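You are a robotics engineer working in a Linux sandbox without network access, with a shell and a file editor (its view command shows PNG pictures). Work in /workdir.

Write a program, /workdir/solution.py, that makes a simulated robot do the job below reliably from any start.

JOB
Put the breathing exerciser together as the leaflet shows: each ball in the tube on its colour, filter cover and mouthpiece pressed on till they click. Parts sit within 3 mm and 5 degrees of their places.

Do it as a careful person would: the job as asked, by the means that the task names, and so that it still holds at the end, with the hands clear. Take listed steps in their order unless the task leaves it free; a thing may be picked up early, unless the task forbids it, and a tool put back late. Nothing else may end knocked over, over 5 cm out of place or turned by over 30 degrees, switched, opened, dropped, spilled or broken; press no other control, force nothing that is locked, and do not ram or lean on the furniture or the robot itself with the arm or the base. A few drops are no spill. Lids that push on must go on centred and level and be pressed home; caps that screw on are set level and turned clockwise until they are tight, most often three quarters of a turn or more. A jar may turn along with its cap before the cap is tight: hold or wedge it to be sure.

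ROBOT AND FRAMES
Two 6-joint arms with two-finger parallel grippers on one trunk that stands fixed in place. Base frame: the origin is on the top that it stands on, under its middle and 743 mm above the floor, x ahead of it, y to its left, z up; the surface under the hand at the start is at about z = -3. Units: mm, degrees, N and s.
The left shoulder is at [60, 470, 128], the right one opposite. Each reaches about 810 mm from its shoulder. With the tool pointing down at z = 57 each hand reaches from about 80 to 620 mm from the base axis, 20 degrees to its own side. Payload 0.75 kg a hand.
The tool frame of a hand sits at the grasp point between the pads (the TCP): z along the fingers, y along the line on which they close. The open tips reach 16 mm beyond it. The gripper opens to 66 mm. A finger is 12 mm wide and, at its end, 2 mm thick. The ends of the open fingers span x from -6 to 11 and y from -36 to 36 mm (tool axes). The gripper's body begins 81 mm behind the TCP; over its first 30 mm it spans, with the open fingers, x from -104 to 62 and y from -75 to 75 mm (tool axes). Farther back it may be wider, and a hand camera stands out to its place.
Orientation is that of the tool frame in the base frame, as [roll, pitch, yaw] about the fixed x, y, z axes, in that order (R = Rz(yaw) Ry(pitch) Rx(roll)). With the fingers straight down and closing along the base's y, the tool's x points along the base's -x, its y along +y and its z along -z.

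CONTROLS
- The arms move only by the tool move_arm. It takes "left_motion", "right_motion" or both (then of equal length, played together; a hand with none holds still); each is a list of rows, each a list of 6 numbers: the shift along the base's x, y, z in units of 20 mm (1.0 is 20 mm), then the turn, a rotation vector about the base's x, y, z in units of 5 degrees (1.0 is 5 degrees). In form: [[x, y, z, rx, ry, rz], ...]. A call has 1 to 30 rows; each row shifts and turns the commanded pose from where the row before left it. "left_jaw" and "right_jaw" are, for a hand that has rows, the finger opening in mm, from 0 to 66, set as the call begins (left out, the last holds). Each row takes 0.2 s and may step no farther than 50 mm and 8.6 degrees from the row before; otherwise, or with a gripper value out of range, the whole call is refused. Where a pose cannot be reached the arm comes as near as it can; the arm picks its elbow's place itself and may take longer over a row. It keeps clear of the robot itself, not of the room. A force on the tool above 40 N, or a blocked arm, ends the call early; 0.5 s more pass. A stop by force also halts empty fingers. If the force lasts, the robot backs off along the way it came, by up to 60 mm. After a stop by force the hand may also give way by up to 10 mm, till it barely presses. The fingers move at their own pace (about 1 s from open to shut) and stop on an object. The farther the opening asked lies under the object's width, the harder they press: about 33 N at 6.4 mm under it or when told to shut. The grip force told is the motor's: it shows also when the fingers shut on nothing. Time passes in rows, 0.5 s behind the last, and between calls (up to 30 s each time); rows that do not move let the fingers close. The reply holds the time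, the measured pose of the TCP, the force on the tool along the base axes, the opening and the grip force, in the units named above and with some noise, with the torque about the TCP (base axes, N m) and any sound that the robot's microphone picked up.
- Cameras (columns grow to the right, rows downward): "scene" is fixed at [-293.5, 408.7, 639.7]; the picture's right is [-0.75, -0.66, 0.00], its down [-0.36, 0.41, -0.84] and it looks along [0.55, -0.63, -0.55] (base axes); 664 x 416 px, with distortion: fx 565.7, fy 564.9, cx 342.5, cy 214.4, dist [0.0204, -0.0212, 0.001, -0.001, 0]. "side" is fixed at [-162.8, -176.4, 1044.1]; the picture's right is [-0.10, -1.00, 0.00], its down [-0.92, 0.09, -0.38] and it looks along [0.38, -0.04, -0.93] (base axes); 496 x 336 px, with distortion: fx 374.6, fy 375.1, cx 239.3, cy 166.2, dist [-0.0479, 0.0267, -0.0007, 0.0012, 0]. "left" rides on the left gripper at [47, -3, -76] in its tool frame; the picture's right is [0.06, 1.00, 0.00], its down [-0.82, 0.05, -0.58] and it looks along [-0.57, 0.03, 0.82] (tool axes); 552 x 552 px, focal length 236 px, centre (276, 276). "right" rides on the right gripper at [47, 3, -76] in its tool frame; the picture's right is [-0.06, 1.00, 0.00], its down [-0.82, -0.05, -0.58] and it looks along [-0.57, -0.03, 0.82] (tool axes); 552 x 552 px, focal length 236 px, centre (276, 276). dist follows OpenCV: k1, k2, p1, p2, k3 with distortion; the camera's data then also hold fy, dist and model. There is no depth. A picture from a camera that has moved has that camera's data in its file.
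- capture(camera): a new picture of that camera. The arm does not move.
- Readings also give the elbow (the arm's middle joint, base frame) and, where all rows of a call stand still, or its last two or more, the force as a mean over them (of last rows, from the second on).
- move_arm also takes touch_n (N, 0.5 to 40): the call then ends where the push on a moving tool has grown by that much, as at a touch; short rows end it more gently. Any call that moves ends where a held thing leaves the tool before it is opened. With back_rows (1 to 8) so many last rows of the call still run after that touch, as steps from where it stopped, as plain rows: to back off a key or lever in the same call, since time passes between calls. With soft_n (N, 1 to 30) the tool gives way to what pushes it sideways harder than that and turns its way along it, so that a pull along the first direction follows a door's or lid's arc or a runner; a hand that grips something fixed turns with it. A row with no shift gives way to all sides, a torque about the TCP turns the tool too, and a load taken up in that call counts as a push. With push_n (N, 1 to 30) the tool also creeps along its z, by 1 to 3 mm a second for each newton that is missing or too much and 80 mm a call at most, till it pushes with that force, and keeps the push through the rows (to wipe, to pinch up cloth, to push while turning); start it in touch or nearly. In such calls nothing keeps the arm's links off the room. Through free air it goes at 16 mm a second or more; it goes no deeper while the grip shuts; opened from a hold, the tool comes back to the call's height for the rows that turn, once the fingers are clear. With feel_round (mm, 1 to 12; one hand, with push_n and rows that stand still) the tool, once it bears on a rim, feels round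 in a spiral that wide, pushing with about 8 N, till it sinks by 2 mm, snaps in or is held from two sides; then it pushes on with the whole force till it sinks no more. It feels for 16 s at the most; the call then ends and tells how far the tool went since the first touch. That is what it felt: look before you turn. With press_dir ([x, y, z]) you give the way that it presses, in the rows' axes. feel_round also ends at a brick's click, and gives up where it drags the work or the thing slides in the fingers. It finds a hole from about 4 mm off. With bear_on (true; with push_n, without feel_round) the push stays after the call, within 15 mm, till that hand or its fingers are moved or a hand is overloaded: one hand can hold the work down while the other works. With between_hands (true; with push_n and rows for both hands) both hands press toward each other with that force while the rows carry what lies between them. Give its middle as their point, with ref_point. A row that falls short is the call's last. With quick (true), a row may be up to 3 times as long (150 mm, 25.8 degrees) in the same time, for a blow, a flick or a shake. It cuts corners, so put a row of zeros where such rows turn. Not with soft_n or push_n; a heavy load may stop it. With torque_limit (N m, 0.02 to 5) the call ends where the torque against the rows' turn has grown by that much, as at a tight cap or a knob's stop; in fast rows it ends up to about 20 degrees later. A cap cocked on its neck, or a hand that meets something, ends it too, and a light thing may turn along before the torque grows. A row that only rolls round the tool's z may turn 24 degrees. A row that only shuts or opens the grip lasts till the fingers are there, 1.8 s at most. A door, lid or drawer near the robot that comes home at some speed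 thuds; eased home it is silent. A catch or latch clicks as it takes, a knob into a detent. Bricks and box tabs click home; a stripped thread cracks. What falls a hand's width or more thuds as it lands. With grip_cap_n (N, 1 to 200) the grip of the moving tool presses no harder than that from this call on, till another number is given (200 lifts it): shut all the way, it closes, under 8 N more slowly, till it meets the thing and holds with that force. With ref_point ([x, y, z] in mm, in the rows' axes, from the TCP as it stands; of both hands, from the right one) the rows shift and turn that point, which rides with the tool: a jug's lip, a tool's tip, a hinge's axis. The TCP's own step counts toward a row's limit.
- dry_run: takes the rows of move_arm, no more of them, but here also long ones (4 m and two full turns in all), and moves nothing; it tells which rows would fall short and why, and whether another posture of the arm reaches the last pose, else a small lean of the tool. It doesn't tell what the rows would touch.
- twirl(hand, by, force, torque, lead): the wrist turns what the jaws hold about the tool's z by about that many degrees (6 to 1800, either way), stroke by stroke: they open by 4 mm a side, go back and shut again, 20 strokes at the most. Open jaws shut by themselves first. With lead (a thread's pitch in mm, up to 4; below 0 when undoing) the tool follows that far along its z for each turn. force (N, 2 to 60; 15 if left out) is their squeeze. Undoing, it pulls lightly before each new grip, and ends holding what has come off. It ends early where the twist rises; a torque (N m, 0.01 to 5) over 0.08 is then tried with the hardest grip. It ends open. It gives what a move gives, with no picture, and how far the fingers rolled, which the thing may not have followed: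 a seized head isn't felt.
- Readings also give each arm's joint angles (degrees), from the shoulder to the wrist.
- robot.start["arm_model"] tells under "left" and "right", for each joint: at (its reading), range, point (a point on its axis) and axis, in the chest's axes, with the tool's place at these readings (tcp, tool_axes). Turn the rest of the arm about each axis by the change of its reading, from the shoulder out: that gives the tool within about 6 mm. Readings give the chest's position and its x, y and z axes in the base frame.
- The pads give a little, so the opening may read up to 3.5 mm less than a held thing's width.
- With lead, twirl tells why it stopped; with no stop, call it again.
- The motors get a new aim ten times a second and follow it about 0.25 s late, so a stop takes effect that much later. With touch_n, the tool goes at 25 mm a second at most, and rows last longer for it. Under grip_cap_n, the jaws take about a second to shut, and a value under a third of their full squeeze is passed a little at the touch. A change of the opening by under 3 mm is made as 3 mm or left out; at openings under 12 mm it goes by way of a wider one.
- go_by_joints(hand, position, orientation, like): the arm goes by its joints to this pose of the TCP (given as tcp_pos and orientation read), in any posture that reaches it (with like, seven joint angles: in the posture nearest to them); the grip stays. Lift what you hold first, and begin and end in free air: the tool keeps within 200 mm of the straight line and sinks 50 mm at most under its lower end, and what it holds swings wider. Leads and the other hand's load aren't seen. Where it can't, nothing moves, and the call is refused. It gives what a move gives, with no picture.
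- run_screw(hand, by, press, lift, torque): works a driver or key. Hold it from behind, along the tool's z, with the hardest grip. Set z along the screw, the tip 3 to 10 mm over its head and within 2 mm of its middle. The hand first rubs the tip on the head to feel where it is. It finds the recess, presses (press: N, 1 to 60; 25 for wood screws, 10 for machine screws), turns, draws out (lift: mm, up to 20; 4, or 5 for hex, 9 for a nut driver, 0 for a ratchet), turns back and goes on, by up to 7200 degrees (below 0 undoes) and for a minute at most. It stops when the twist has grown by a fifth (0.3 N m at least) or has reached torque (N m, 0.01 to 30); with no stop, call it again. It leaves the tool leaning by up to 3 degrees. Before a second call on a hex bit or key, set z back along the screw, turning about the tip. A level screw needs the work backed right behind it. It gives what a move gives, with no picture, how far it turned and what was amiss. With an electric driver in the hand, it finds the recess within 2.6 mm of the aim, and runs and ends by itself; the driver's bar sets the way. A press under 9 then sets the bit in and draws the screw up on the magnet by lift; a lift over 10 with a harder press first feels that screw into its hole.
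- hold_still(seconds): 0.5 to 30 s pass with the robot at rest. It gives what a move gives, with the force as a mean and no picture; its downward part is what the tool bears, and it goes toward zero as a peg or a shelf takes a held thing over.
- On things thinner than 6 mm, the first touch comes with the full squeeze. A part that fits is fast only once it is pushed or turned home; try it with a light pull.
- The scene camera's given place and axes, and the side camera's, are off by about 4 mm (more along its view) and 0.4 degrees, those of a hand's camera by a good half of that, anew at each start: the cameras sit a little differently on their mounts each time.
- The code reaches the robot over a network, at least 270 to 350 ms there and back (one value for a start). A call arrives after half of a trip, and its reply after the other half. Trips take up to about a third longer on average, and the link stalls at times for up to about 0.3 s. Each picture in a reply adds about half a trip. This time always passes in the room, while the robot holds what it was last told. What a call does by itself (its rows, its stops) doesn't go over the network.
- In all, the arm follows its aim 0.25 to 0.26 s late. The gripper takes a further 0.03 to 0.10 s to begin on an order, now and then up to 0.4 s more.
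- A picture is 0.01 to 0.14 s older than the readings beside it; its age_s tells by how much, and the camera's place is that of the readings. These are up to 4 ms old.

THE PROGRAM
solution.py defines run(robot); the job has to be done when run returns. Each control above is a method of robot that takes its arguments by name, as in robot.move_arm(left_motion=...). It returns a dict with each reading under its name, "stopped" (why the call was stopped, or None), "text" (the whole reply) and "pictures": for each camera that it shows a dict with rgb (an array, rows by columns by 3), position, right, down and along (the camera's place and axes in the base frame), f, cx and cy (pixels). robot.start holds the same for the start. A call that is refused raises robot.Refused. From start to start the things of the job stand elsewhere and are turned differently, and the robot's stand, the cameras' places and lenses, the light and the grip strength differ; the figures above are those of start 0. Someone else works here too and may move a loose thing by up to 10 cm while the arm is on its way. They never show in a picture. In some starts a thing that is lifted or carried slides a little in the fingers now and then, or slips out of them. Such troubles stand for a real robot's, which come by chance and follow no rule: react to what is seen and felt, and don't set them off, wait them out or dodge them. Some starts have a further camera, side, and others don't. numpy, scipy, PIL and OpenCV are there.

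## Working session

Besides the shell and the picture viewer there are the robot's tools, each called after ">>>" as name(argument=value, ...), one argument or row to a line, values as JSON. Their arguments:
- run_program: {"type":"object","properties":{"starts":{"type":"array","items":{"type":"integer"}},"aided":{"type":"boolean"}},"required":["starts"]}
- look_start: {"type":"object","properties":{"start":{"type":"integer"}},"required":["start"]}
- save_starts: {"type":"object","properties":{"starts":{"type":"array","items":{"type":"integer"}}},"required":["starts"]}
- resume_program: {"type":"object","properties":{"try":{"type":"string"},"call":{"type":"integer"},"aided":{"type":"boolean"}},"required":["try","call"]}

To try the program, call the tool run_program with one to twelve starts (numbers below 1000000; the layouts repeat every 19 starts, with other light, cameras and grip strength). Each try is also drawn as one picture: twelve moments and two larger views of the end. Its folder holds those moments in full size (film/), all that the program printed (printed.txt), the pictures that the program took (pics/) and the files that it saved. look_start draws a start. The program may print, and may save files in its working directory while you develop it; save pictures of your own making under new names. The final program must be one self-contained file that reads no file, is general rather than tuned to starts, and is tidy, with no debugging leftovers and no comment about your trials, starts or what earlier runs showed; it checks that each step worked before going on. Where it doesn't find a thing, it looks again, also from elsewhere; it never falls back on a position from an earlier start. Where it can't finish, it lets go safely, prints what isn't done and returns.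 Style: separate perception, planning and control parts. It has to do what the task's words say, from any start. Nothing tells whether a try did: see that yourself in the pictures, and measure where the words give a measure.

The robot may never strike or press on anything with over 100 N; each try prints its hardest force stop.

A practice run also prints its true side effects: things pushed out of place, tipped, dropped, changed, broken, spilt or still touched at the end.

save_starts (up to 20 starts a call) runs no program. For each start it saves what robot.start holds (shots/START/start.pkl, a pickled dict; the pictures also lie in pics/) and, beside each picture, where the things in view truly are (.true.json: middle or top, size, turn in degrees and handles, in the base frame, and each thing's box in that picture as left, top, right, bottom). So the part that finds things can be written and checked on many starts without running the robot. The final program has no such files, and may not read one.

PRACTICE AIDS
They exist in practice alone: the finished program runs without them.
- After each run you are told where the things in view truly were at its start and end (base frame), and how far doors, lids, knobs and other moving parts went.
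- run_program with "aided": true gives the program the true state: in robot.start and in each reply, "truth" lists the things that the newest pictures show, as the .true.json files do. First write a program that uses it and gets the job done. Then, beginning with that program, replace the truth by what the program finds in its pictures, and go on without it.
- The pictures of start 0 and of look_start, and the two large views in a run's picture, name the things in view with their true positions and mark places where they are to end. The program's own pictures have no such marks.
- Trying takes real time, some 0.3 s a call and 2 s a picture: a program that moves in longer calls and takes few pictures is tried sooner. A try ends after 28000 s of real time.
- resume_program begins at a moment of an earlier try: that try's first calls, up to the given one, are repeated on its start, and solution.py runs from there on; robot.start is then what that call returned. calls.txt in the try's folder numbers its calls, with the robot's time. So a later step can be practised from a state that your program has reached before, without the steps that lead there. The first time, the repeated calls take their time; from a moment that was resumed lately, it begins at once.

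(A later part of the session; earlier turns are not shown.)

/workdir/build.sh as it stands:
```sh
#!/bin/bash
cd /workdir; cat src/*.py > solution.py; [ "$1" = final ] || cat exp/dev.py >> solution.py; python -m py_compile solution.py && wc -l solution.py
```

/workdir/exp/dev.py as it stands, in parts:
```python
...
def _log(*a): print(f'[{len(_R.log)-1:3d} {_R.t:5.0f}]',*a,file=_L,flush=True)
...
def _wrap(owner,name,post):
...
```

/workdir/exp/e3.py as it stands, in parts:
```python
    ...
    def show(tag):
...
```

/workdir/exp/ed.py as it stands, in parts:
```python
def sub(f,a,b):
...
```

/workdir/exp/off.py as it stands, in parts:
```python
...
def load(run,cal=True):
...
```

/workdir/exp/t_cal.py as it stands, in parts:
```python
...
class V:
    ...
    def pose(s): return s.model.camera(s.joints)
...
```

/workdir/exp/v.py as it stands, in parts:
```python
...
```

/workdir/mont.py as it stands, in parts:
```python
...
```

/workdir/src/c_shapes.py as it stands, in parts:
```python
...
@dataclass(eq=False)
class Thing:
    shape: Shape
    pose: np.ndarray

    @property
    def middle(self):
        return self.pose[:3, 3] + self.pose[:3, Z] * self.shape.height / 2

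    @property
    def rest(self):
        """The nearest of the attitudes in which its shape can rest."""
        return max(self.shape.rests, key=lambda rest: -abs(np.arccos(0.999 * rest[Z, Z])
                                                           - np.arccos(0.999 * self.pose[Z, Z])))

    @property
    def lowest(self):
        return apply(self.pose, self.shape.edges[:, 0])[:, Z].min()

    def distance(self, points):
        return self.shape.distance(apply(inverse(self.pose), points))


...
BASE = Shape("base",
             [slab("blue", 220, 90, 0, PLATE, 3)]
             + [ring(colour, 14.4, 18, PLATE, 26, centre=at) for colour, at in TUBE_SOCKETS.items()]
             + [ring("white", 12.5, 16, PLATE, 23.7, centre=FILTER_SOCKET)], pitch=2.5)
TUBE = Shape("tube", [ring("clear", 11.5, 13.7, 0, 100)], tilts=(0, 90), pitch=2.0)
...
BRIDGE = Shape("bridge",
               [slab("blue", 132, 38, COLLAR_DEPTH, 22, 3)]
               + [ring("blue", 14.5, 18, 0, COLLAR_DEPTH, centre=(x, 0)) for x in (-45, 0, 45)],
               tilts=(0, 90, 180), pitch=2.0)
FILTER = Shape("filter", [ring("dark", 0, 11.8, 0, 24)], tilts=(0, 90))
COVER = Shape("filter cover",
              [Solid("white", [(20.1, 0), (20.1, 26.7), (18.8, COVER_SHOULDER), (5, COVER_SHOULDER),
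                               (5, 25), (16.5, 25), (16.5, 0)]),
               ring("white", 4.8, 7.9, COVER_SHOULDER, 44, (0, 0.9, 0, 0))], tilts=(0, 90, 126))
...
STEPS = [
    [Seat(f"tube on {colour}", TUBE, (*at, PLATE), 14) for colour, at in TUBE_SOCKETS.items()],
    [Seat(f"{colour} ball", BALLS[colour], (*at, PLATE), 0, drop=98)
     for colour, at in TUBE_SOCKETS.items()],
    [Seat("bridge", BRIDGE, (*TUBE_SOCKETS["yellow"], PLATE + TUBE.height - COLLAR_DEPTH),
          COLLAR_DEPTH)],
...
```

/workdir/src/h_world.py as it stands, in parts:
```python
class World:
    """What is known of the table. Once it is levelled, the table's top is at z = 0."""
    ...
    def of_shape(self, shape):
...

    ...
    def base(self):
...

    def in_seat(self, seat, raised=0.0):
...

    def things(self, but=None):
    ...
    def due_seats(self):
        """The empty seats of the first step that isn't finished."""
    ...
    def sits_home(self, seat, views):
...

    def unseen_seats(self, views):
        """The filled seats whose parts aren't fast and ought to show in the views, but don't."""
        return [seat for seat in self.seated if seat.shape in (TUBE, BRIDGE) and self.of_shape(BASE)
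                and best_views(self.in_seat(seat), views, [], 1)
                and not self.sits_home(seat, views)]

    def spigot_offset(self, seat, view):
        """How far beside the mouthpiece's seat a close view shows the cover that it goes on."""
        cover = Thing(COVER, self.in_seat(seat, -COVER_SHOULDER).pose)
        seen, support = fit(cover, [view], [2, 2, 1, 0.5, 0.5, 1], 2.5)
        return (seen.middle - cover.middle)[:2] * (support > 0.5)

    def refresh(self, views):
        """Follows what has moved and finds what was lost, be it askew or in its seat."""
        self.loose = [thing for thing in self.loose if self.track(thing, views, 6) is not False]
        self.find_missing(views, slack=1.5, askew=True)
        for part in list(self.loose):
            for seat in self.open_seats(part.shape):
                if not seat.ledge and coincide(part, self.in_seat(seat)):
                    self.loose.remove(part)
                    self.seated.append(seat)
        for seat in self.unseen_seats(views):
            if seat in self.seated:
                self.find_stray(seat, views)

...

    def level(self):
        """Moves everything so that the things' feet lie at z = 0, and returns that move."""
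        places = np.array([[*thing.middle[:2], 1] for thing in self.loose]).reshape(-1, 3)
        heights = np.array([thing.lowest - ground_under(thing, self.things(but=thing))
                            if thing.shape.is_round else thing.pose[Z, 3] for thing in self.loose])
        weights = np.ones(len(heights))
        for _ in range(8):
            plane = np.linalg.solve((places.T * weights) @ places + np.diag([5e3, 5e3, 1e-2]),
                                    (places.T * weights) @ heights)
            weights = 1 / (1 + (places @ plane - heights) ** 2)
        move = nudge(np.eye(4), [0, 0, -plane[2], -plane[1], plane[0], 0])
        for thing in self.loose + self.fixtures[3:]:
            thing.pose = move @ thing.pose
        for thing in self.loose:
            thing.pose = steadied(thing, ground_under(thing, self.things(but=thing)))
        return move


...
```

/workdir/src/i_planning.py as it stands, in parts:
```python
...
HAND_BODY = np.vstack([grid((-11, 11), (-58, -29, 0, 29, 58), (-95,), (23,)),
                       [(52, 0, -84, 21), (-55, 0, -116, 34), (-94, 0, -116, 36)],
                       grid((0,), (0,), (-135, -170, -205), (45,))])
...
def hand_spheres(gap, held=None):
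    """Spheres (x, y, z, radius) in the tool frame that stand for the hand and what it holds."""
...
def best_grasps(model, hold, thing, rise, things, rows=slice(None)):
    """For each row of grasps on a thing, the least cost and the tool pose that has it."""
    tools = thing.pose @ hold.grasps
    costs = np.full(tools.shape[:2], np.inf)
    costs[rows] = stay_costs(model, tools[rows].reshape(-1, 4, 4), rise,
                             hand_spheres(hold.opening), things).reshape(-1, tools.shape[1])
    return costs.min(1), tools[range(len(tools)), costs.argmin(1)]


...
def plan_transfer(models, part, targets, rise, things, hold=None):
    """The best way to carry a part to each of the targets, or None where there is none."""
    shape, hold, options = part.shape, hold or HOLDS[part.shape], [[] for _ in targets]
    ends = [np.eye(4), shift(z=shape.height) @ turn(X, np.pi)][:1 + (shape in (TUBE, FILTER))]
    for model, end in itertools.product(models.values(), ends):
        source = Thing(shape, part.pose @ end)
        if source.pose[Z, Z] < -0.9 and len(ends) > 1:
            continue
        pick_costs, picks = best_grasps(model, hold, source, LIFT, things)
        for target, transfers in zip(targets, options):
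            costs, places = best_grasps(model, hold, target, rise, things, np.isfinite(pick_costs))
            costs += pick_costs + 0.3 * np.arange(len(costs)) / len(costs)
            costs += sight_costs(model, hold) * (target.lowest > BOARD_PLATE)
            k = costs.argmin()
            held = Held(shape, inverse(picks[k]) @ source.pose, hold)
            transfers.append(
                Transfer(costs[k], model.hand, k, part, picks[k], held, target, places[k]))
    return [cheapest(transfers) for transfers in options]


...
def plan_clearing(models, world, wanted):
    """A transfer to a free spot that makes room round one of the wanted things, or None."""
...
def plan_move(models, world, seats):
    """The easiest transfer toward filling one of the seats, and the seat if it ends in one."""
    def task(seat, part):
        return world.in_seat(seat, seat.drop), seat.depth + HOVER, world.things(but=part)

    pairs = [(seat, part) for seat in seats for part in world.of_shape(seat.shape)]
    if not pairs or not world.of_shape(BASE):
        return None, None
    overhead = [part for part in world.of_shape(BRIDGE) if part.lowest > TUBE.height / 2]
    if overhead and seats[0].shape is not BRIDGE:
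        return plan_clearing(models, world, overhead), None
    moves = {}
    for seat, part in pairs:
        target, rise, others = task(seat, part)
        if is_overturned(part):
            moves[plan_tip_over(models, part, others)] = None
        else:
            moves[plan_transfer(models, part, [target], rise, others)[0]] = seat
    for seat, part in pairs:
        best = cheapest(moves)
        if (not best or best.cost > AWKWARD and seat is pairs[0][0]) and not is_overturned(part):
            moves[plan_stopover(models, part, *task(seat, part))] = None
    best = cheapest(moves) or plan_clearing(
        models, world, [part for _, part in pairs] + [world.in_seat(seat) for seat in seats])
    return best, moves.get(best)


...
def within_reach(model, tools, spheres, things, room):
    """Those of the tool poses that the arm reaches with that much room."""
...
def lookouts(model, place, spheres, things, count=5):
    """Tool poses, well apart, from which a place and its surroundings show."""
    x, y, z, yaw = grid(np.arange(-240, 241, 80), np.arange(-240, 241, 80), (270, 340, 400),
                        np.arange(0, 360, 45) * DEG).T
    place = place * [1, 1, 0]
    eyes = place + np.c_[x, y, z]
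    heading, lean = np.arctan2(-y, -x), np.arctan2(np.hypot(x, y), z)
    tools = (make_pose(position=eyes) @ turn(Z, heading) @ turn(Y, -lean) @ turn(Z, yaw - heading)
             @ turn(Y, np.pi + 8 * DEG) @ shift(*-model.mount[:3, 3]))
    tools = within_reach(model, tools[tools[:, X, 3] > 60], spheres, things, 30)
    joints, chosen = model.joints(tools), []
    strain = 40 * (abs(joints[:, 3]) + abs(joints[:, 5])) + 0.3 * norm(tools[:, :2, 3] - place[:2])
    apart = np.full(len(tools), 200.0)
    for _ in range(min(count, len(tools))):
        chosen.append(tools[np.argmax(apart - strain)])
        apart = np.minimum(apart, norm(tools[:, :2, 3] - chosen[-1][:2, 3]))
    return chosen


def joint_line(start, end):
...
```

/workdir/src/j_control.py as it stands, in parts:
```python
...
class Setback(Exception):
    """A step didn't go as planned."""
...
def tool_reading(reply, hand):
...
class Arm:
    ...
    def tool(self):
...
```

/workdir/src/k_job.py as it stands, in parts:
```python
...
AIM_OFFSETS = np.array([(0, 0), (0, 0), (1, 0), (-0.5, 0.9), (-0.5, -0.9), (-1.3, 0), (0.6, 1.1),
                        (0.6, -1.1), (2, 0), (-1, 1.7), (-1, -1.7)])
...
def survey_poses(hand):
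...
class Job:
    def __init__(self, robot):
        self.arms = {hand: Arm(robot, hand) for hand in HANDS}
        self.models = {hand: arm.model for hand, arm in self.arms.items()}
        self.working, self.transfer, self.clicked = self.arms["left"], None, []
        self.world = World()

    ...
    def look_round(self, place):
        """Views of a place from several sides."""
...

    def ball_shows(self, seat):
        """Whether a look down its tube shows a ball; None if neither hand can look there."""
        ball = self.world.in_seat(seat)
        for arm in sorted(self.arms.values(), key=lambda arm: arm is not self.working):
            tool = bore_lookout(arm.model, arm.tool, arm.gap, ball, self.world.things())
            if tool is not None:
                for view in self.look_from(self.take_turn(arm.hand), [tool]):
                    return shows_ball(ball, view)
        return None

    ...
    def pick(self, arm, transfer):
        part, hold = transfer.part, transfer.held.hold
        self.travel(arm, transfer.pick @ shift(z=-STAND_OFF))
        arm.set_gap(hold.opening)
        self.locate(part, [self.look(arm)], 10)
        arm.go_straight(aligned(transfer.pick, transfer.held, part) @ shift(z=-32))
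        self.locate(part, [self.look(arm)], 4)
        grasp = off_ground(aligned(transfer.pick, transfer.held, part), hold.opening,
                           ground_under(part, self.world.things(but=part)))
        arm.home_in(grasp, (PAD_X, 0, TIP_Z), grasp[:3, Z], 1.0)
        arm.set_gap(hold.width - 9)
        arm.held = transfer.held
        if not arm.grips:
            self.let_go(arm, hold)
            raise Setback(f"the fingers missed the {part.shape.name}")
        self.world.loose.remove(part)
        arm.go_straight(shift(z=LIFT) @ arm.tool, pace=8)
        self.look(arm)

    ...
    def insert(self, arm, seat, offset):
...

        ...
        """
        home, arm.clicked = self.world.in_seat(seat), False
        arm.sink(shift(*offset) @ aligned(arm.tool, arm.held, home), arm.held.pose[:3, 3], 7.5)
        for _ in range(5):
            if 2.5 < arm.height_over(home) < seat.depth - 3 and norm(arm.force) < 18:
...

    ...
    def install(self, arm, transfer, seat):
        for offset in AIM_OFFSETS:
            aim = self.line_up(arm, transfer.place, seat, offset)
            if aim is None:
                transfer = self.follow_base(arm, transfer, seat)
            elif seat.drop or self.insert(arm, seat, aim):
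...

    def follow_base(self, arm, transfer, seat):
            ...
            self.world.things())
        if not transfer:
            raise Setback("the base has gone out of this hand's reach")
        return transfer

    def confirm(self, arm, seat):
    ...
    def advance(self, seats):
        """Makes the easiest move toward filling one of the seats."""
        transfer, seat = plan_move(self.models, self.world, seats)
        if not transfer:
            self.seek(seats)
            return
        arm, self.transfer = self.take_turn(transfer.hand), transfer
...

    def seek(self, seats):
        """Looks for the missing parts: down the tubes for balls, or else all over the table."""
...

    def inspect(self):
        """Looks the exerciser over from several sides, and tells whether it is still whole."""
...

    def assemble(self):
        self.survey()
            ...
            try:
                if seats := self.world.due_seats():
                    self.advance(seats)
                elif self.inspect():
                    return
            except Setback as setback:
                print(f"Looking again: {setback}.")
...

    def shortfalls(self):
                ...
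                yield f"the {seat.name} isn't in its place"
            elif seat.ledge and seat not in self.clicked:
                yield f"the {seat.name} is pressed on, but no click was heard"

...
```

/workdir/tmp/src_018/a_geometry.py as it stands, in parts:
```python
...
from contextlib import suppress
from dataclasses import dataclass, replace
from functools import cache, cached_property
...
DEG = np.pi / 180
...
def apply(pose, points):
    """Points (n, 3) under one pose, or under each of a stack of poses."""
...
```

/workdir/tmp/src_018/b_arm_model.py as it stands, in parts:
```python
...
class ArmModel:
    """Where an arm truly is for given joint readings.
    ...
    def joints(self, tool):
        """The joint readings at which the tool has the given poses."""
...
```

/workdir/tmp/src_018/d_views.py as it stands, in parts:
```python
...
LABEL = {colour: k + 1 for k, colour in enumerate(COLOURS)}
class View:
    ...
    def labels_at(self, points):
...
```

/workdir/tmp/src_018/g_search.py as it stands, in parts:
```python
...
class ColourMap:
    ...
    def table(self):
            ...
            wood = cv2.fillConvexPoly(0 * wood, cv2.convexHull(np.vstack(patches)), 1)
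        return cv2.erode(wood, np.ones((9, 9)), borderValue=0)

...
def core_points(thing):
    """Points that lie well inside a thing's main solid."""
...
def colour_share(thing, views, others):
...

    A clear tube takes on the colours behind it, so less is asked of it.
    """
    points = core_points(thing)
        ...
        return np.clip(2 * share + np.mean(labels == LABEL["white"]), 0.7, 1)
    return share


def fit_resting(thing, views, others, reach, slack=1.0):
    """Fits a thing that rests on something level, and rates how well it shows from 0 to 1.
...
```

```bash
cd /workdir; grep -n "INJECT\|refresh\|PICK\|SETBACK\|UNSEEN\|STRAY\|TEXT" runs/020_start3800/dev.txt | awk '/INJECT filter cover/{n=1} n' | cut -c1-260 | head -90
```

```text
298:[390   621] INJECT filter cover [ 239.7 -352.9  164.9]
299:[390   621] SETBACK the filter cover was dropped on purpose
317:[402   647]   UNSEEN [] 0.7s
318:[402   647] refresh 11.7s base[ 140.6 -222.4   11.8]t0 drying board[413.5  19.1   9.9]t0 mouthpiece[ 349.6 -196.3   12.3]t93 filter cover[ 241.8 -328.4   18.6]t91
319:[402   647] PICK filter cover right cost 105.7 [ 241.8 -328.4   18.6] -> [250.  -60.   20.1] tilt 18 10 held [22.4  0.   4.7]
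336:[426   695] PICK filter cover right cost 2.9 [250.  -60.   20.1] -> [  82.9 -169.3   32.6] tilt 50 40 held [-8.5  0.  22.6]
341:[431   705] SETBACK the filter cover isn't where it was
351:[443   725]   UNSEEN ['bridge'] 0.1s
359:[443   725]   STRAY bridge True 4.5s
360:[443   725] refresh 5.8s base[ 140.4 -222.4   12.5]t0 drying board[413.   18.   11.6]t1 mouthpiece[ 349.4 -196.4   13.6]t93 filter cover[249.  -55.2  19.4]t89 bridge[ 184.8 -234.6   30.9]t90
393:[489   816]   UNSEEN [] 1.2s
394:[489   816] refresh 11.2s base[ 141.5 -223.2   13. ]t0 drying board[412.4  18.7  10.7]t0 mouthpiece[ 349.4 -196.9   13.1]t93 filter cover[249.5 -54.9  18.5]t89
395:[489   816] PICK filter cover right cost 2.9 [249.5 -54.9  18.5] -> [  83.9 -170.    34. ] tilt 49 40 held [-8.5 -0.  22.6]
399:[492   833] SETBACK the filter cover isn't where it was
409:[504   852]   UNSEEN ['bridge'] 0.1s
411:[504   852]   STRAY bridge True 3.8s
412:[504   852] refresh 5.0s base[ 141.  -222.5   12.4]t0 drying board[412.7  18.1  11.8]t1 mouthpiece[ 349.3 -196.2   13.5]t93 filter cover[249.  -55.   19.3]t89 bridge[ 135.5 -183.    21.8]t0
445:[550   943]   UNSEEN [] 1.2s
446:[550   943] refresh 11.1s base[ 141.6 -223.2   12.6]t0 drying board[412.4  18.7  10.9]t0 mouthpiece[ 349.5 -196.5   13. ]t93 filter cover[249.4 -55.1  18.8]t89
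447:[550   943] PICK filter cover right cost 2.9 [249.4 -55.1  18.8] -> [  84.  -170.    33.7] tilt 49 40 held [-8.5  0.  22.6]
452:[555   962] SETBACK the filter cover isn't where it was
462:[567   982]   UNSEEN ['bridge'] 0.1s
467:[567   982]   STRAY bridge False 4.6s
468:[567   982] refresh 5.9s base[ 140.6 -222.2   12.1]t0 drying board[413.2  18.3  11.4]t1 mouthpiece[ 349.6 -196.3   13.3]t93 filter cover[249.4 -55.1  19.4]t89
469:[567   982] PICK filter cover right cost 2.9 [249.4 -55.1  19.4] -> [  82.9 -169.2   33.2] tilt 49 40 held [-8.5  0.  22.6]
474:[572   996] SETBACK the filter cover isn't where it was
484:[584  1017]   UNSEEN ['bridge'] 0.1s
492:[584  1017]   STRAY bridge True 4.4s
493:[584  1017] refresh 5.8s base[ 140.6 -222.2   11.9]t0 drying board[413.1  18.1  11.6]t1 mouthpiece[ 349.4 -196.3   13.3]t93 filter cover[249.1 -55.1  19.2]t88 bridge[ 193.3 -244.2   31. ]t90
526:[630  1108]   UNSEEN [] 1.2s
527:[630  1108] refresh 11.8s base[ 141.3 -223.1   12.3]t0 drying board[412.7  18.4  10.9]t0 mouthpiece[ 349.4 -196.8   13.2]t93 filter cover[249.6 -55.1  18.7]t88
528:[630  1108] PICK filter cover right cost 2.9 [249.6 -55.1  18.7] -> [  83.8 -169.9   33.5] tilt 48 40 held [-8.5  0.  22.6]
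532:[633  1125] SETBACK the filter cover isn't where it was
543:[645  1145]   UNSEEN [] 0.1s
544:[645  1145] refresh 1.3s base[ 141.  -222.6   12.2]t0 drying board[412.8  18.1  11.4]t1 mouthpiece[ 349.3 -196.5   13.5]t94 filter cover[249.1 -55.2  19.2]t89
545:[645  1145] PICK filter cover right cost 2.9 [249.1 -55.2  19.2] -> [  83.3 -169.7   33.3] tilt 49 40 held [-8.5 -0.  22.6]
549:[648  1152] SETBACK the filter cover isn't where it was
559:[660  1172]   UNSEEN ['bridge'] 0.1s
560:[660  1172]   STRAY bridge False 3.8s
561:[660  1172] refresh 5.1s base[ 141.  -222.5   12.2]t0 drying board[413.   18.2  11.6]t1 mouthpiece[ 349.4 -196.3   13.6]t93 filter cover[249.1 -55.   19.2]t89
562:[660  1172] PICK filter cover right cost 2.9 [249.1 -55.   19.2] -> [  83.3 -169.5   33.4] tilt 49 40 held [-8.5 -0.  22.6]
567:[665  1185] SETBACK the filter cover isn't where it was
577:[677  1206]   UNSEEN ['bridge'] 0.1s
585:[677  1206]   STRAY bridge True 4.1s
586:[677  1206] refresh 5.5s base[ 140.5 -222.2   12.1]t1 drying board[413.   17.9  11.9]t1 mouthpiece[ 349.3 -196.4   13.6]t93 filter cover[249.1 -55.2  19.5]t88 bridge[ 192.6 -243.6   30.7]t90
619:[723  1296]   UNSEEN [] 1.2s
620:[723  1296] refresh 11.4s base[ 141.3 -223.2   13. ]t0 drying board[412.8  18.5  10.8]t0 mouthpiece[ 349.6 -196.6   13. ]t93 filter cover[249.6 -55.   18.5]t88
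621:[723  1296] PICK filter cover right cost 2.9 [249.6 -55.   18.5] -> [  84.  -169.8   34.1] tilt 48 40 held [-8.5  0.  22.6]
626:[728  1315] SETBACK the filter cover isn't where it was
636:[740  1335]   UNSEEN ['bridge'] 0.1s
644:[740  1335]   STRAY bridge True 4.1s
645:[740  1335] refresh 5.4s base[ 140.8 -222.4   13. ]t1 drying board[413.1  18.4  11.5]t1 mouthpiece[ 349.4 -196.3   13.5]t93 filter cover[249.2 -55.3  19.6]t88 bridge[ 184.3 -234.4   32.5]t90
678:[786  1425]   UNSEEN [] 1.2s
679:[786  1425] refresh 11.7s base[ 141.2 -222.8   12.8]t0 drying board[412.3  18.5  10.7]t0 mouthpiece[ 349.5 -196.6   13. ]t93 filter cover[249.5 -55.   18.7]t88
680:[786  1425] PICK filter cover right cost 2.9 [249.5 -55.   18.7] -> [  83.7 -169.6   34. ] tilt 48 40 held [-8.5 -0.  22.6]
685:[791  1445] SETBACK the filter cover isn't where it was
696:[803  1465]   UNSEEN [] 0.1s
697:[803  1465] refresh 1.4s base[ 140.7 -222.6   12.5]t1 drying board[413.3  18.1  11.5]t1 mouthpiece[ 349.6 -196.5   13.4]t93 filter cover[249.4 -55.1  19.1]t88
698:[803  1465] PICK filter cover right cost 2.9 [249.4 -55.1  19.1] -> [  83.1 -169.4   33.5] tilt 48 40 held [-8.5  0.  22.6]
702:[806  1473] SETBACK the filter cover isn't where it was
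712:[818  1492]   UNSEEN ['bridge'] 0.1s
713:[818  1492]   STRAY bridge True 3.6s
714:[818  1492] refresh 4.8s base[ 141.  -222.5   12. ]t1 drying board[413.1  18.3  11.3]t1 mouthpiece[ 349.6 -196.4   13.1]t93 filter cover[249.1 -55.   18.7]t89 bridge[ 140.9 -178.1   22.9]t0
715:[818  1492] PICK bridge right cost 5.9 [ 140.9 -178.1   22.9] -> [150.  20.  11.] tilt 30 30 held [12.7 -0.  28.6]
723:[830  1515] SETBACK the fingers missed the bridge
735:[842  1538]   UNSEEN ['tube on green', 'tube on red', 'tube on yellow'] 0.6s
740:[842  1538]   STRAY tube on green False 1.3s
745:[842  1538]   STRAY tube on red False 1.4s
750:[842  1538]   STRAY tube on yellow False 1.3s
751:[842  1538] refresh 6.1s base[ 140.8 -223.1   11.7]t1 drying board[412.9  18.   11. ]t1 mouthpiece[ 350.1 -196.1   12. ]t93 filter cover[249.3 -55.   18.2]t89 bridge[ 139.6 -177.2   21.5]t0
752:[842  1538] PICK bridge right cost 9.1 [ 139.6 -177.2   21.5] -> [ 155.3 -250.   111.8] tilt 30 30 held [12.7  0.  25.6]
760:[853  1563] SETBACK the fingers missed the bridge
771:[865  1587]   UNSEEN ['tube on green', 'tube on red', 'tube on yellow'] 0.7s
783:[865  1587]   STRAY tube on green True 1.5s
795:[865  1587]   STRAY tube on red False 1.7s
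807:[865  1587]   STRAY tube on yellow False 1.7s
808:[865  1587] refresh 7.1s base[ 140.8 -222.9   12.2]t0 drying board[412.9  18.5  11. ]t1 mouthpiece[ 349.7 -196.2   12.9]t94 filter cover[249.3 -55.2  18.8]t89 bridge[ 136.3 -173.9   20.5]t1 tube[539.9 429.7  13.9]t90
810:[866  1604] PICK tube left cost 3.6 [539.9 429.7  13.9] -> [190.  20.  50.] tilt 30 60 held [-69.9  -0.   50.5]
814:[869  1608] SETBACK the tube isn't where it was
818:[874  1617]   TEXT ['the left wrist leant on something, up to 25 N', 'stops so far: 1', 'stopped in row 9 (left hand): the arm was blocked; the commanded pose is now the measured one']
819:[874  1617] SETBACK a move ended early: stopped in row 9 (left hand): the arm was blocked; the commanded pose is now the measured one
820:[874  1617] PICK tube left cost 3.6 [539.9 429.7  13.9] -> [190.  20.  50.] tilt 30 60 held [-69.9  -0.   50.5]
824:[877  1628] SETBACK the tube isn't where it was
829:[884  1645]   TEXT ['the left wrist leant on something, up to 27 N', 'stops so far: 2', 'stopped in row 30 (left hand): the arm was blocked (hand on something outside); the commanded pose is now the measured one']
830:[884  1645] SETBACK a move ended early: stopped in row 30 (left hand): the arm was blocked (hand on something outside); the commanded pose is now the measured one
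831:[884  1645] PICK tube left cost 3.6 [539.9 429.7  13.9] -> [190.  20.  50.] tilt 30 60 held [-69.9  -0.   50.5]
839:[897  1670] SETBACK the fingers missed the tube
843:[902  1678]   TEXT ['the left wrist leant on something, up to 27 N', 'stops so far: 3', 'stopped in row 9 (left hand): the arm was blocked; the commanded pose is now the measured one']
844:[902  1678] SETBACK a move ended early: stopped in row 9 (left hand): the arm was blocked; the commanded pose is now the measured one
845:[902  1678] PICK tube left cost 4.0 [540. 439.  14.] -> [190.  20.  50.] tilt 30 60 held [-69.9  -0.   50.5]
```

```bash
cd /workdir; sed -n 336,341p runs/020_start3800/dev.txt | cut -c1-200; sed -n 810,819p runs/020_start3800/dev.txt | cut -c1-200; python - <<'E'
exec(open('/workdir/exp/off.py').read())
L=pickle.load(open('runs/020_start3800/log.pkl','rb'))
for i,(n,k,r) in enumerate(L):
    if r.get('stopped'): print(i,r['left_tcp_pos'],r['left_orientation'],r['left_elbow'],r['left_wrist_force'],r['text'].splitlines()[-3][:60])
E,notes=pickle.load(open('runs/020_start3800/cal2.pkl','rb'))
print([(a,b[:3,3].round()) for a,b in notes[3]['others'][:6]])
E
python exp/v.py 020_start3800 429 431 869f 897f
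```

```text
[426   695] PICK filter cover right cost 2.9 [250.  -60.   20.1] -> [  82.9 -169.3   32.6] tilt 50 40 held [-8.5  0.  22.6]
[427   702]   travel right [290.5 -83.4  66.6] err [ 1.3  0.2 -0.8 -0.5  0.  -0.3] 0.1s
[428   703]   gap 55.0 54.9 0.1
[429   703]   fit filter cover  [247.6 -55.4  18.9] d [-2.4  4.6 -1.2] [-0.3 -0.5  0.2] 0.70
[431   705]   fit filter cover  [248.  -55.8  19. ] d [ 0.5 -0.3  0.1] [-0.3 -0.5 -0.1] 0.73
[431   705] SETBACK the filter cover isn't where it was
[866  1604] PICK tube left cost 3.6 [539.9 429.7  13.9] -> [190.  20.  50.] tilt 30 60 held [-69.9  -0.   50.5]
[867  1607]   travel left [475.5 443.6  74.6] err [ 0.5  1.  -0.9  0.2  0.3 -0.1] 0.0s
[868  1608]   gap 43.0 43.4 0.0
[869  1608]   fit tube  [532.7 433.1  13.9] d [-7.2  3.4  0. ] [-0.   0.  15.7] 0.32
[869  1608] SETBACK the tube isn't where it was
[870  1610]   travel left [476.5 444.5 140. ] err [ 0.7 -1.7  0.1 -0.3 -0.5 -0.2] 0.0s
[871  1612]   gap 66 66.0 0.0
[872  1614]   travel left [479.4 441.4 202. ] err [-0.2  0.1 -0.3  0.3  0.   0.2] 0.0s
[874  1617]   TEXT ['the left wrist leant on something, up to 25 N', 'stops so far: 1', 'stopped in row 9 (left hand): the arm was blocked; the commanded pose is now the measured one']
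[874  1617] SETBACK a move ended early: stopped in row 9 (left hand): the arm was blocked; the commanded pose is now the measured one
874 [475.9, 539.3, 184.8] [-155.3, -16.8, -155.3] [211.1, 529.0, 388.0] [3.5, 1.3, 1.9] chest axes: [[1.0, 0.0, 0.0], [0.0, 1.0, 0.0], [0.0, 0.0, 1.
884 [458.8, 520.0, 253.9] [-138.7, -26.2, -150.8] [184.0, 533.0, 400.1] [0.7, -0.2, 0.7] chest axes: [[1.0, 0.0, 0.0], [0.0, 1.0, 0.0], [0.0, 0.0, 1.
902 [476.0, 540.5, 185.7] [-155.6, -16.7, -155.7] [211.0, 529.1, 386.9] [3.8, 1.3, 2.1] chest axes: [[1.0, 0.0001, 0.0], [-0.0001, 1.0, 0.0], [0.0, 
924 [458.4, 536.6, 209.9] [-149.5, -14.6, -152.5] [178.0, 523.9, 405.1] [6.1, 2.3, 1.1] chest axes: [[1.0, 0.0001, 0.0], [-0.0001, 1.0, 0.0], [0.0, 
951 [443.7, 539.8, 232.2] [-156.5, -8.5, -150.8] [150.9, 508.2, 417.1] [3.1, 1.2, -1.5] chest axes: [[1.0, 0.0, 0.0], [0.0, 1.0, 0.0], [0.0, 0.0, 1.
974 [448.6, 538.8, 232.5] [-156.6, -8.3, -150.2] [154.1, 507.9, 416.0] [3.9, 0.7, -0.7] chest axes: [[1.0, 0.0, 0.0], [0.0, 1.0, 0.0], [0.0, 0.0, 1.
1019 [456.7, 538.7, 236.0] [-157.7, -7.6, -149.6] [159.9, 509.2, 414.8] [5.2, 1.8, 1.3] chest axes: [[1.0, 0.0, 0.0], [0.0, 1.0, 0.0], [0.0, 0.0, 1.
1044 [463.6, 532.4, 229.1] [-154.4, -9.9, -151.6] [170.9, 513.0, 409.9] [6.9, 2.3, 0.3] chest axes: [[1.0, 0.0, 0.0], [0.0, 1.0, 0.0], [0.0, 0.0, 1.
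1066 [455.7, 537.7, 234.3] [-157.1, -8.1, -149.8] [160.0, 508.9, 415.0] [5.6, 1.4, 0.5] chest axes: [[1.0, 0.0, 0.0], [0.0, 1.0, 0.0], [0.0, 0.0, 1.
1088 [475.6, 529.4, 225.1] [-153.1, -10.7, -151.3] [181.9, 517.0, 405.1] [5.8, 2.6, 1.1] chest axes: [[1.0, 0.0001, 0.0], [-0.0001, 1.0, 0.0], [0.0, 
1110 [485.3, 528.3, 214.7] [-145.8, -14.8, -154.3] [198.8, 530.0, 394.2] [-1.7, -1.1, -1.0] chest axes: [[1.0, 0.0005, 0.0], [-0.0005, 1.0, 0.0], [0.0, 
1133 [486.3, 531.1, 212.1] [-150.0, -14.3, -151.9] [199.1, 526.9, 393.9] [7.7, 2.8, 1.4] chest axes: [[1.0, 0.0, 0.0], [0.0, 1.0, 0.0], [0.0, 0.0, 1.
[('mast', array([0., 0., 0.])), ('pedestal', array([ 60., 470.,   0.])), ('pedestal', array([  60., -470.,    0.])), ("leaflet's stand", array([ 533., -258.,  136.])), ('plant', array([639., 267.,   6.])), ('base', array([ 141., -222.,    0.]))]Traceback (most recent call last):
  File "/workdir/exp/v.py", line 11, in <module>
    if not arg.endswith('z'): ims.append(cv2.resize(V[i].rgb,(480,480)))
                                                    ~^^^
KeyError: 897
```

View /workdir/runs/020_start3800/film.png

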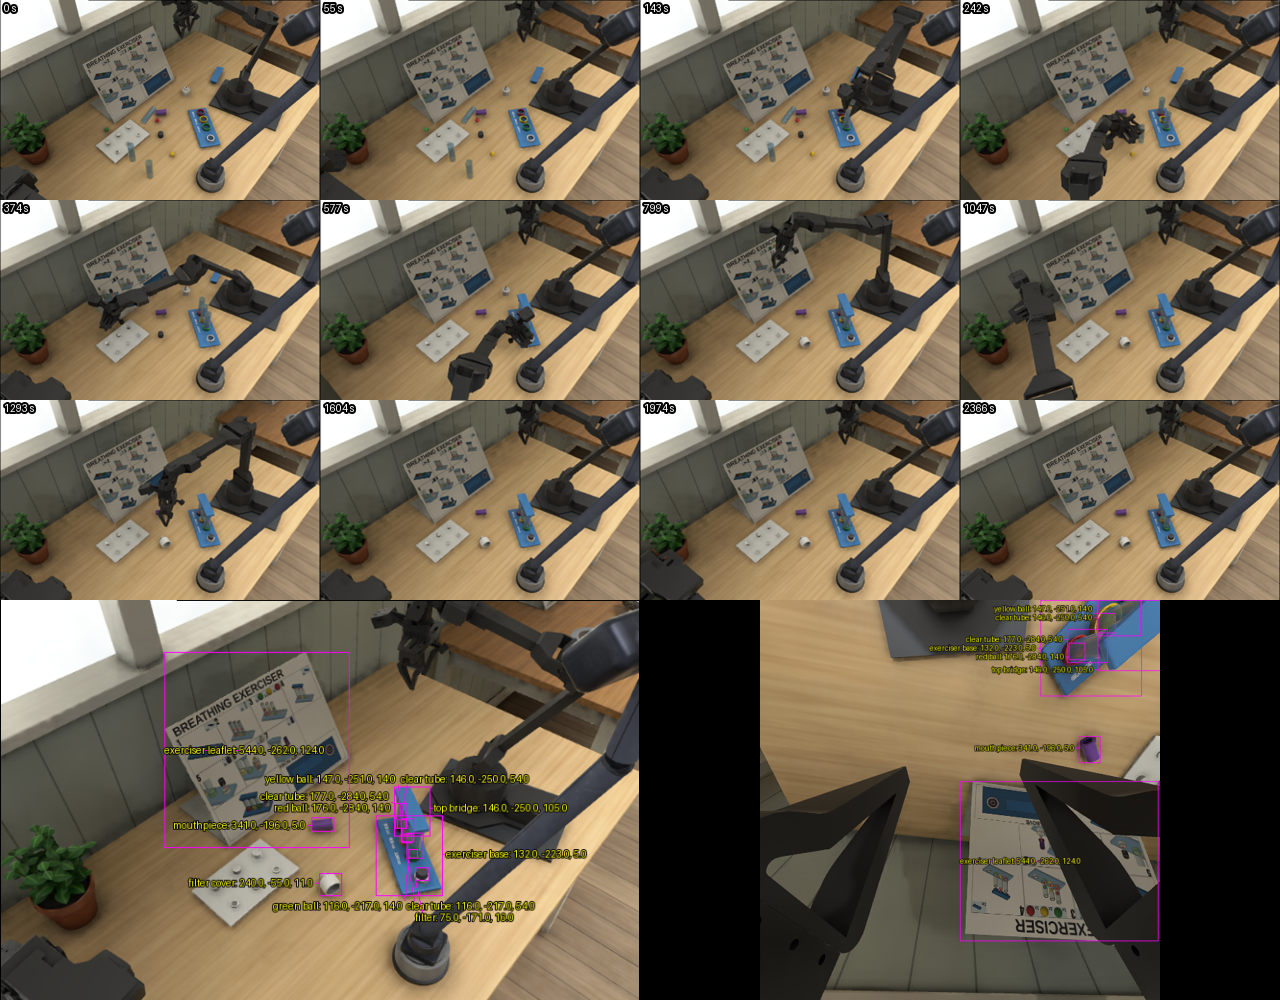

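```bash
cd /workdir; python - <<'E'
exec(open('/workdir/exp/off.py').read())
views,models,tr,notes=load('020_start3800');print([v.index for v in views if 860<v.index<930], [v.index for v in views[:22]])
E
python exp/v.py 020_start3800 429 431 869f 873f 28f 46f
```

```text
[861, 863, 865, 869, 873, 877, 881, 883, 887, 889, 901, 905, 907, 917, 919, 921, 923, 927, 929] [4, 6, 8, 10, 12, 14, 16, 18, 20, 22, 24, 26, 28, 30, 32, 34, 36, 38, 40, 42, 44, 46]
```

View /workdir/tmp/a.png

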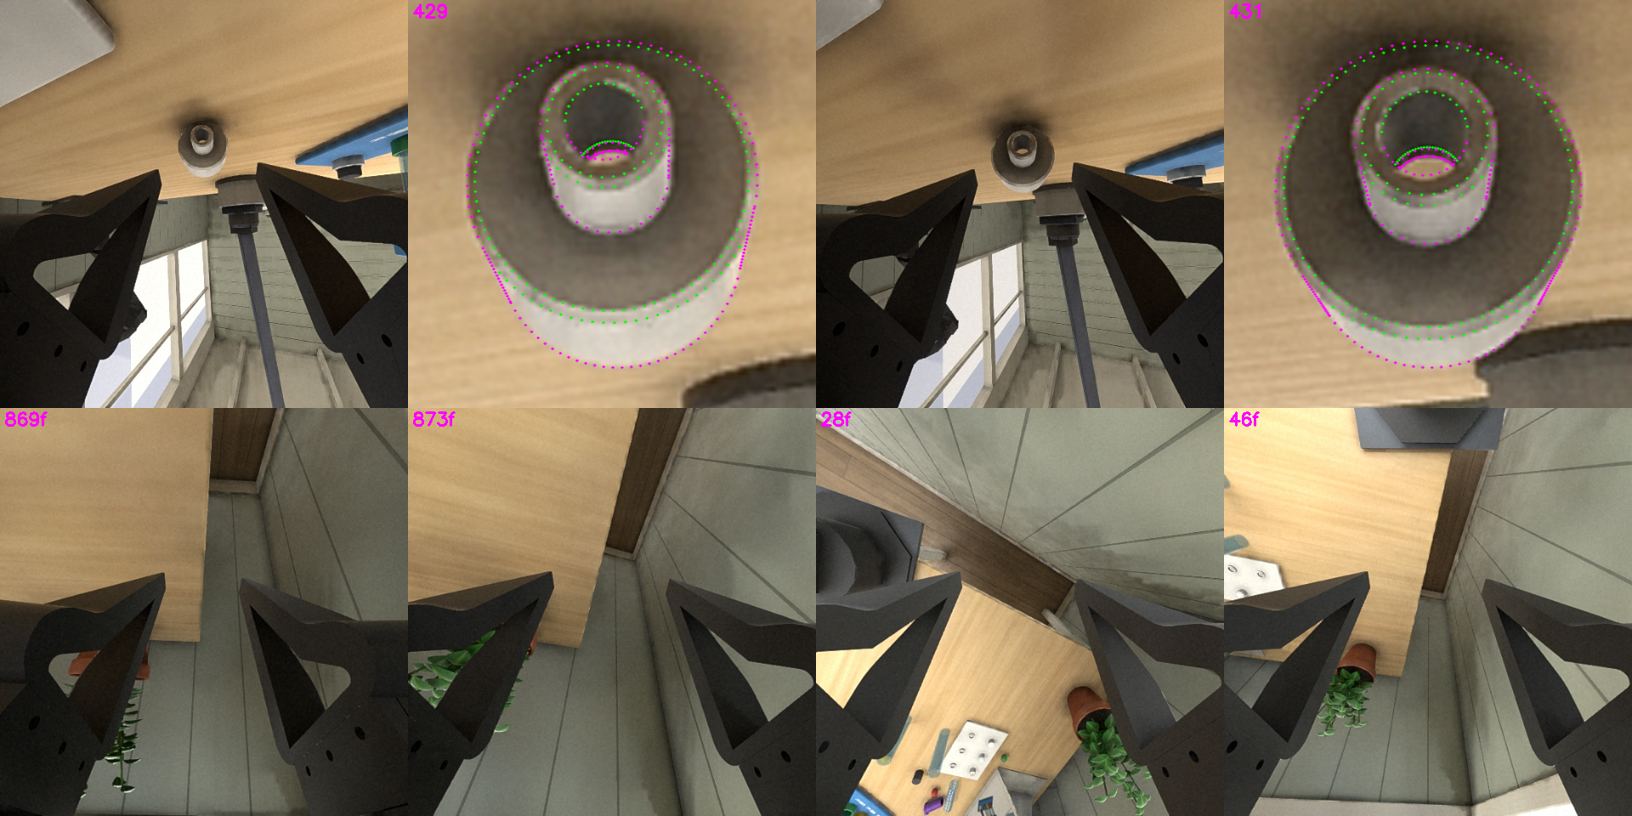

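```bash
cd /workdir; python - <<'E'
exec(open('/workdir/exp/off.py').read())
L=pickle.load(open('runs/020_start3800/log.pkl','rb'))
def ext(T):
    s=hand_spheres(66);p=apply(T,s[:,:3]);return (p[...,:2]+s[:,3:]).max(-2)
print(np.array([ext(tool_reading(r,'left')) for n,k,r in L if r.get('stopped')]))
print('survey',np.array([ext(tool_reading(r,'left')) for n,k,r in L[:47] if n=='move_arm']).max(0))
m=ArmModel('left');J=m.joints(survey_poses('left'));P=np.vstack([joint_line(a,b) for a,b in zip(J,np.roll(J,-1,0))]);print(ext(m.tool(P)).max(0),ext(survey_poses('left')))
views,models,tr,notes=load('020_start3800');V={v.index:v for v in views}
for n in notes:
    if n['views'][0] in(429,431): print(np.bincount(V[n['views'][0]].labels_at(core_points(Thing(COVER,n['p1'])))))
E
grep -ho "pot of basil middle [^;]*" runs/*/printed.txt 2>/dev/null | sort | uniq | head; ls shots | tr '\n' ' '
```

```text
[[601.07 684.62]
 [564.66 716.28]
 [602.01 684.76]
 [570.25 694.45]
 [552.01 669.71]
 [555.76 668.64]
 [563.03 667.  ]
 [573.04 670.44]
 [562.44 667.1 ]
 [584.26 672.05]
 [597.   695.91]
 [597.22 687.17]]
survey [588.8  577.02]
[604.68 578.19] [[390.   551.  ]
 [298.49 461.85]
 [411.26 578.19]
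 [527.83 543.88]
 [588.01 462.45]
 [514.36 270.36]
 [366.97 415.07]
 [368.81 207.96]
 [371.28 274.81]
 [369.64 163.5 ]
 [301.26 299.86]]
[ 0  4  0 15  8]
[ 0  8  0  8 11]
0 1 10 11 12 13 14 15 16 17 18 19 2 3 4 5 6 7 8 9 
```

```bash
cd /workdir; python - <<'E'
exec(open('exp/ed.py').read())
s=open('src/h_world.py').read()
a=s.index('    def unseen_seats');b=s.index('    def spigot_offset');s=s[:a]+s[b:]
a=s.index('        for seat in self.unseen_seats(views):');b=s.index('\n    def level');s=s[:a]+s[b:]
open('src/h_world.py','w').write(s)
sub('i','''    overhead = [part for part in world.of_shape(BRIDGE) if part.lowest > TUBE.height / 2]
    if overhead and seats[0].shape is not BRIDGE:
        return plan_clearing(models, world, overhead), None
''','')
sub('g','np.ones((9, 9)), borderValue=0','np.ones((21, 21)), borderValue=0')
sub('g','''    A clear tube takes on the colours behind it, so less is asked of it.
''','''    A clear tube takes on the colours behind it, and the cover looks dark in its own shade.
''')
sub('g','''    return share


def fit_resting''','''    if thing.shape is COVER:
        return share + 0.5 * np.mean(labels == LABEL["dark"])
    return share


def fit_resting''')
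sub('i','''    """Tool poses, well apart, from which a place and its surroundings show."""
''','''    """Tool poses, well apart, from which a place and its surroundings show.

    Far ahead and far to the left they hardly go past the place, as walls may stand there.
    """
''')
sub('i','''    tools = within_reach(model, tools[tools[:, X, 3] > 60], spheres, things, 30)
''','''    indoors = (apply(tools, HAND_BODY[:, :3]) < np.maximum(place + 30, [540, 540, 1e3])).all((1, 2))
    tools = within_reach(model, tools[indoors & (tools[:, X, 3] > 60)], spheres, things, 30)
''')
# failed picks
sub('c','''class Thing:
    shape: Shape
    pose: np.ndarray
''','''class Thing:
    """A shape in a pose. tried lists the ways that the fingers pointed as they went for it."""

    shape: Shape
    pose: np.ndarray
    tried: tuple = field(default=(), kw_only=True)
''')
sub('a','dataclass, replace','dataclass, field, replace')
sub('i','''    return costs.min(1), tools[range''','''    costs += sum(3.0 * (tools[..., :3, Z] @ way > np.cos(25 * DEG)) for way in thing.tried)
    return costs.min(1), tools[range''')
sub('i','source = Thing(shape, part.pose @ end)','source = replace(part, pose=part.pose @ end)')
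sub('k','''        part, hold = transfer.part, transfer.held.hold
''','''        part, hold = transfer.part, transfer.held.hold
        part.tried += (transfer.pick[:3, Z],)
''')
sub('k','''        if not transfer:
            self.seek(seats)
            return
''','''        if transfer and len(transfer.part.tried) >= 3:
            self.world.loose.remove(transfer.part)
            transfer = None
        if not transfer:
            self.seek(seats)
            return
''')
sub('k','''        """Makes the easiest move toward filling one of the seats."""
''','''        """Makes the easiest move toward filling one of the seats.

        A part that has eluded the fingers three times is sought afresh.
        """
''')
sub('k','''    def ball_shows(self, seat):''','''    def unseen(self, seats):
        """Those of the seats in which a look from several sides doesn't show the part."""
        views = self.look_round(self.world.base.middle)
        self.world.refresh(views)
        if not self.world.of_shape(BASE):
            raise Setback("the base isn't where it was")
        return [seat for seat in seats if not self.world.sits_home(seat, views)]

    def check_tubes(self):
        """Makes sure that the bridge hasn't drawn a tube out, as it was lifted off them."""
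        places = [seat.place for seat in self.unseen(STEPS[0])]
        self.world.seated = [seat for seat in self.world.seated if seat.place not in places]
        if places:
            raise Setback("a tube has left its seat")

    def ball_shows(self, seat):''')
sub('k','''        for offset in AIM_OFFSETS:
            aim =''','''        for offset in AIM_OFFSETS:
            if seat.shape is BRIDGE and seat in self.attempted:
                self.check_tubes()
            aim =''')
sub('k','''        home, arm.clicked = self.world.in_seat(seat), False
''','''        home, arm.clicked = self.world.in_seat(seat), False
        self.attempted.append(seat)
''')
sub('k','''        self.working, self.transfer, self.clicked = self.arms["left"], None, []
''','''        self.working, self.transfer = self.arms["left"], None
        # Seats that a part was lowered on, that clicked, and that looked empty at the end.
        self.attempted, self.clicked, self.doubted = [], [], []
''')
s=open('src/k_job.py').read()
a=s.index('    def inspect');b=s.index('    def assemble');s=s[:a]+s[b:]
open('src/k_job.py','w').write(s)
sub('k','''                if seats := self.world.due_seats():
                    self.advance(seats)
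                elif self.inspect():
                    return
''','''                if not self.world.due_seats():
                    self.doubted = self.unseen([seat for seat in self.world.seated
                                                if not seat.drop and seat.shape is not FILTER])
                    return
                self.advance(self.world.due_seats())
''')
sub('k','''            elif seat.ledge and seat not in self.clicked:
''','''            elif seat in self.doubted:
                yield f"the {seat.name} was put on, but doesn't show in its place"
            elif seat.ledge and seat not in self.clicked:
''')
s=open('exp/dev.py').read()
s='\n'.join(l for l in s.split('\n') if 'unseen_seats' not in l and 'find_stray' not in l)+"_wrap(Job,'unseen',lambda r,t,n,j,v:_log('  UNSEEN',[x.name for x in r],f'{t:.1f}s'))\n"
open('exp/dev.py','w').write(s)
E
awk 'length>100' src/*.py; python --version; cat > exp/t_lo.py <<'E'
exec(open('/workdir/exp/off.py').read())
w=World()
for h,p in (('left',(540,430)),('left',(636,152)),('left',(250,400)),('right',(600,-330)),('right',(220,-580)),('right',(130,-220)),('left',(80,90)),('right',(520,-60))):
    m=ArmModel(h);m.errors=load('020_start3801')[1][h].errors if 0 else m.errors
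    T=lookouts(MODELS[h],np.r_[p,0.],hand_spheres(66),w.things()) if 'MODELS' in globals() else None
    if T is None: MODELS=load('020_start3804')[1];T=lookouts(MODELS[h],np.r_[p,0.],hand_spheres(66),w.things())
    print(h,p,[tuple((t@MODELS[h].mount)[:3,3].round().astype(int).tolist()) for t in T])
E
python exp/t_lo.py
```

```text
Python 3.13.15
left (540, 430) [(380, 430, 270), (380, 190, 270), (460, 350, 270), (300, 350, 400), (300, 430, 400)]
left (636, 152) [(476, 232, 270), (396, 392, 400), (396, 72, 270), (556, 392, 270), (396, 312, 270)]
left (250, 400) [(170, 400, 270), (410, 400, 270), (90, 240, 340), (250, 240, 270), (250, 400, 270)]
right (600, -330) [(520, -330, 270), (360, -490, 400), (360, -170, 340), (360, -330, 400), (440, -410, 340)]
right (220, -580) [(220, -580, 270), (140, -420, 340), (60, -740, 270), (380, -500, 270), (60, -500, 340)]
right (130, -220) [(130, -220, 270), (290, -380, 270), (50, -380, 400), (290, -220, 270), (130, -300, 400)]
left (80, 90) [(80, 250, 270), (320, 170, 270), (160, 90, 340), (240, 330, 270), (160, 250, 340)]
right (520, -60) [(440, -140, 270), (280, -300, 400), (280, -60, 270), (440, -300, 400), (360, -220, 340)]
```

>>> save_starts(
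  starts=[38,57,76,95,114,133,152,171,190,209,228,247,29,48,67,86,26,45,64,83],
)

```text
shots/38: start.pkl, pics/000_scene.true.json, pics/000_right.true.json, pics/000_left.true.json, pics/000_side.true.json
shots/57: start.pkl, pics/000_scene.true.json, pics/000_right.true.json, pics/000_left.true.json, pics/000_side.true.json
shots/76: start.pkl, pics/000_scene.true.json, pics/000_right.true.json, pics/000_left.true.json, pics/000_side.true.json
shots/95: start.pkl, pics/000_scene.true.json, pics/000_right.true.json, pics/000_left.true.json, pics/000_side.true.json
shots/114: start.pkl, pics/000_scene.true.json, pics/000_right.true.json, pics/000_left.true.json, pics/000_side.true.json
shots/133: start.pkl, pics/000_scene.true.json, pics/000_right.true.json, pics/000_left.true.json, pics/000_side.true.json
shots/152: start.pkl, pics/000_scene.true.json, pics/000_right.true.json, pics/000_left.true.json, pics/000_side.true.json
shots/171: start.pkl, pics/000_scene.true.json, pics/000_right.true.json, pics/000_left.true.json, pics/000_side.true.json
shots/190: start.pkl, pics/000_scene.true.json, pics/000_right.true.json, pics/000_left.true.json, pics/000_side.true.json
shots/209: start.pkl, pics/000_scene.true.json, pics/000_right.true.json, pics/000_left.true.json, pics/000_side.true.json
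shots/228: start.pkl, pics/000_scene.true.json, pics/000_right.true.json, pics/000_left.true.json, pics/000_side.true.json
shots/247: start.pkl, pics/000_scene.true.json, pics/000_right.true.json, pics/000_left.true.json, pics/000_side.true.json
shots/29: start.pkl, pics/000_scene.true.json, pics/000_right.true.json, pics/000_left.true.json, pics/000_side.true.json
shots/48: start.pkl, pics/000_scene.true.json, pics/000_right.true.json, pics/000_left.true.json, pics/000_side.true.json
shots/67: start.pkl, pics/000_scene.true.json, pics/000_right.true.json, pics/000_left.true.json, pics/000_side.true.json
shots/86: start.pkl, pics/000_scene.true.json, pics/000_right.true.json, pics/000_left.true.json, pics/000_side.true.json
shots/26: start.pkl, pics/000_scene.true.json, pics/000_right.true.json, pics/000_left.true.json, pics/000_side.true.json
shots/45: start.pkl, pics/000_scene.true.json, pics/000_right.true.json, pics/000_left.true.json, pics/000_side.true.json
shots/64: start.pkl, pics/000_scene.true.json, pics/000_right.true.json, pics/000_left.true.json, pics/000_side.true.json
shots/83: start.pkl, pics/000_scene.true.json, pics/000_right.true.json, pics/000_left.true.json, pics/000_side.true.json
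```

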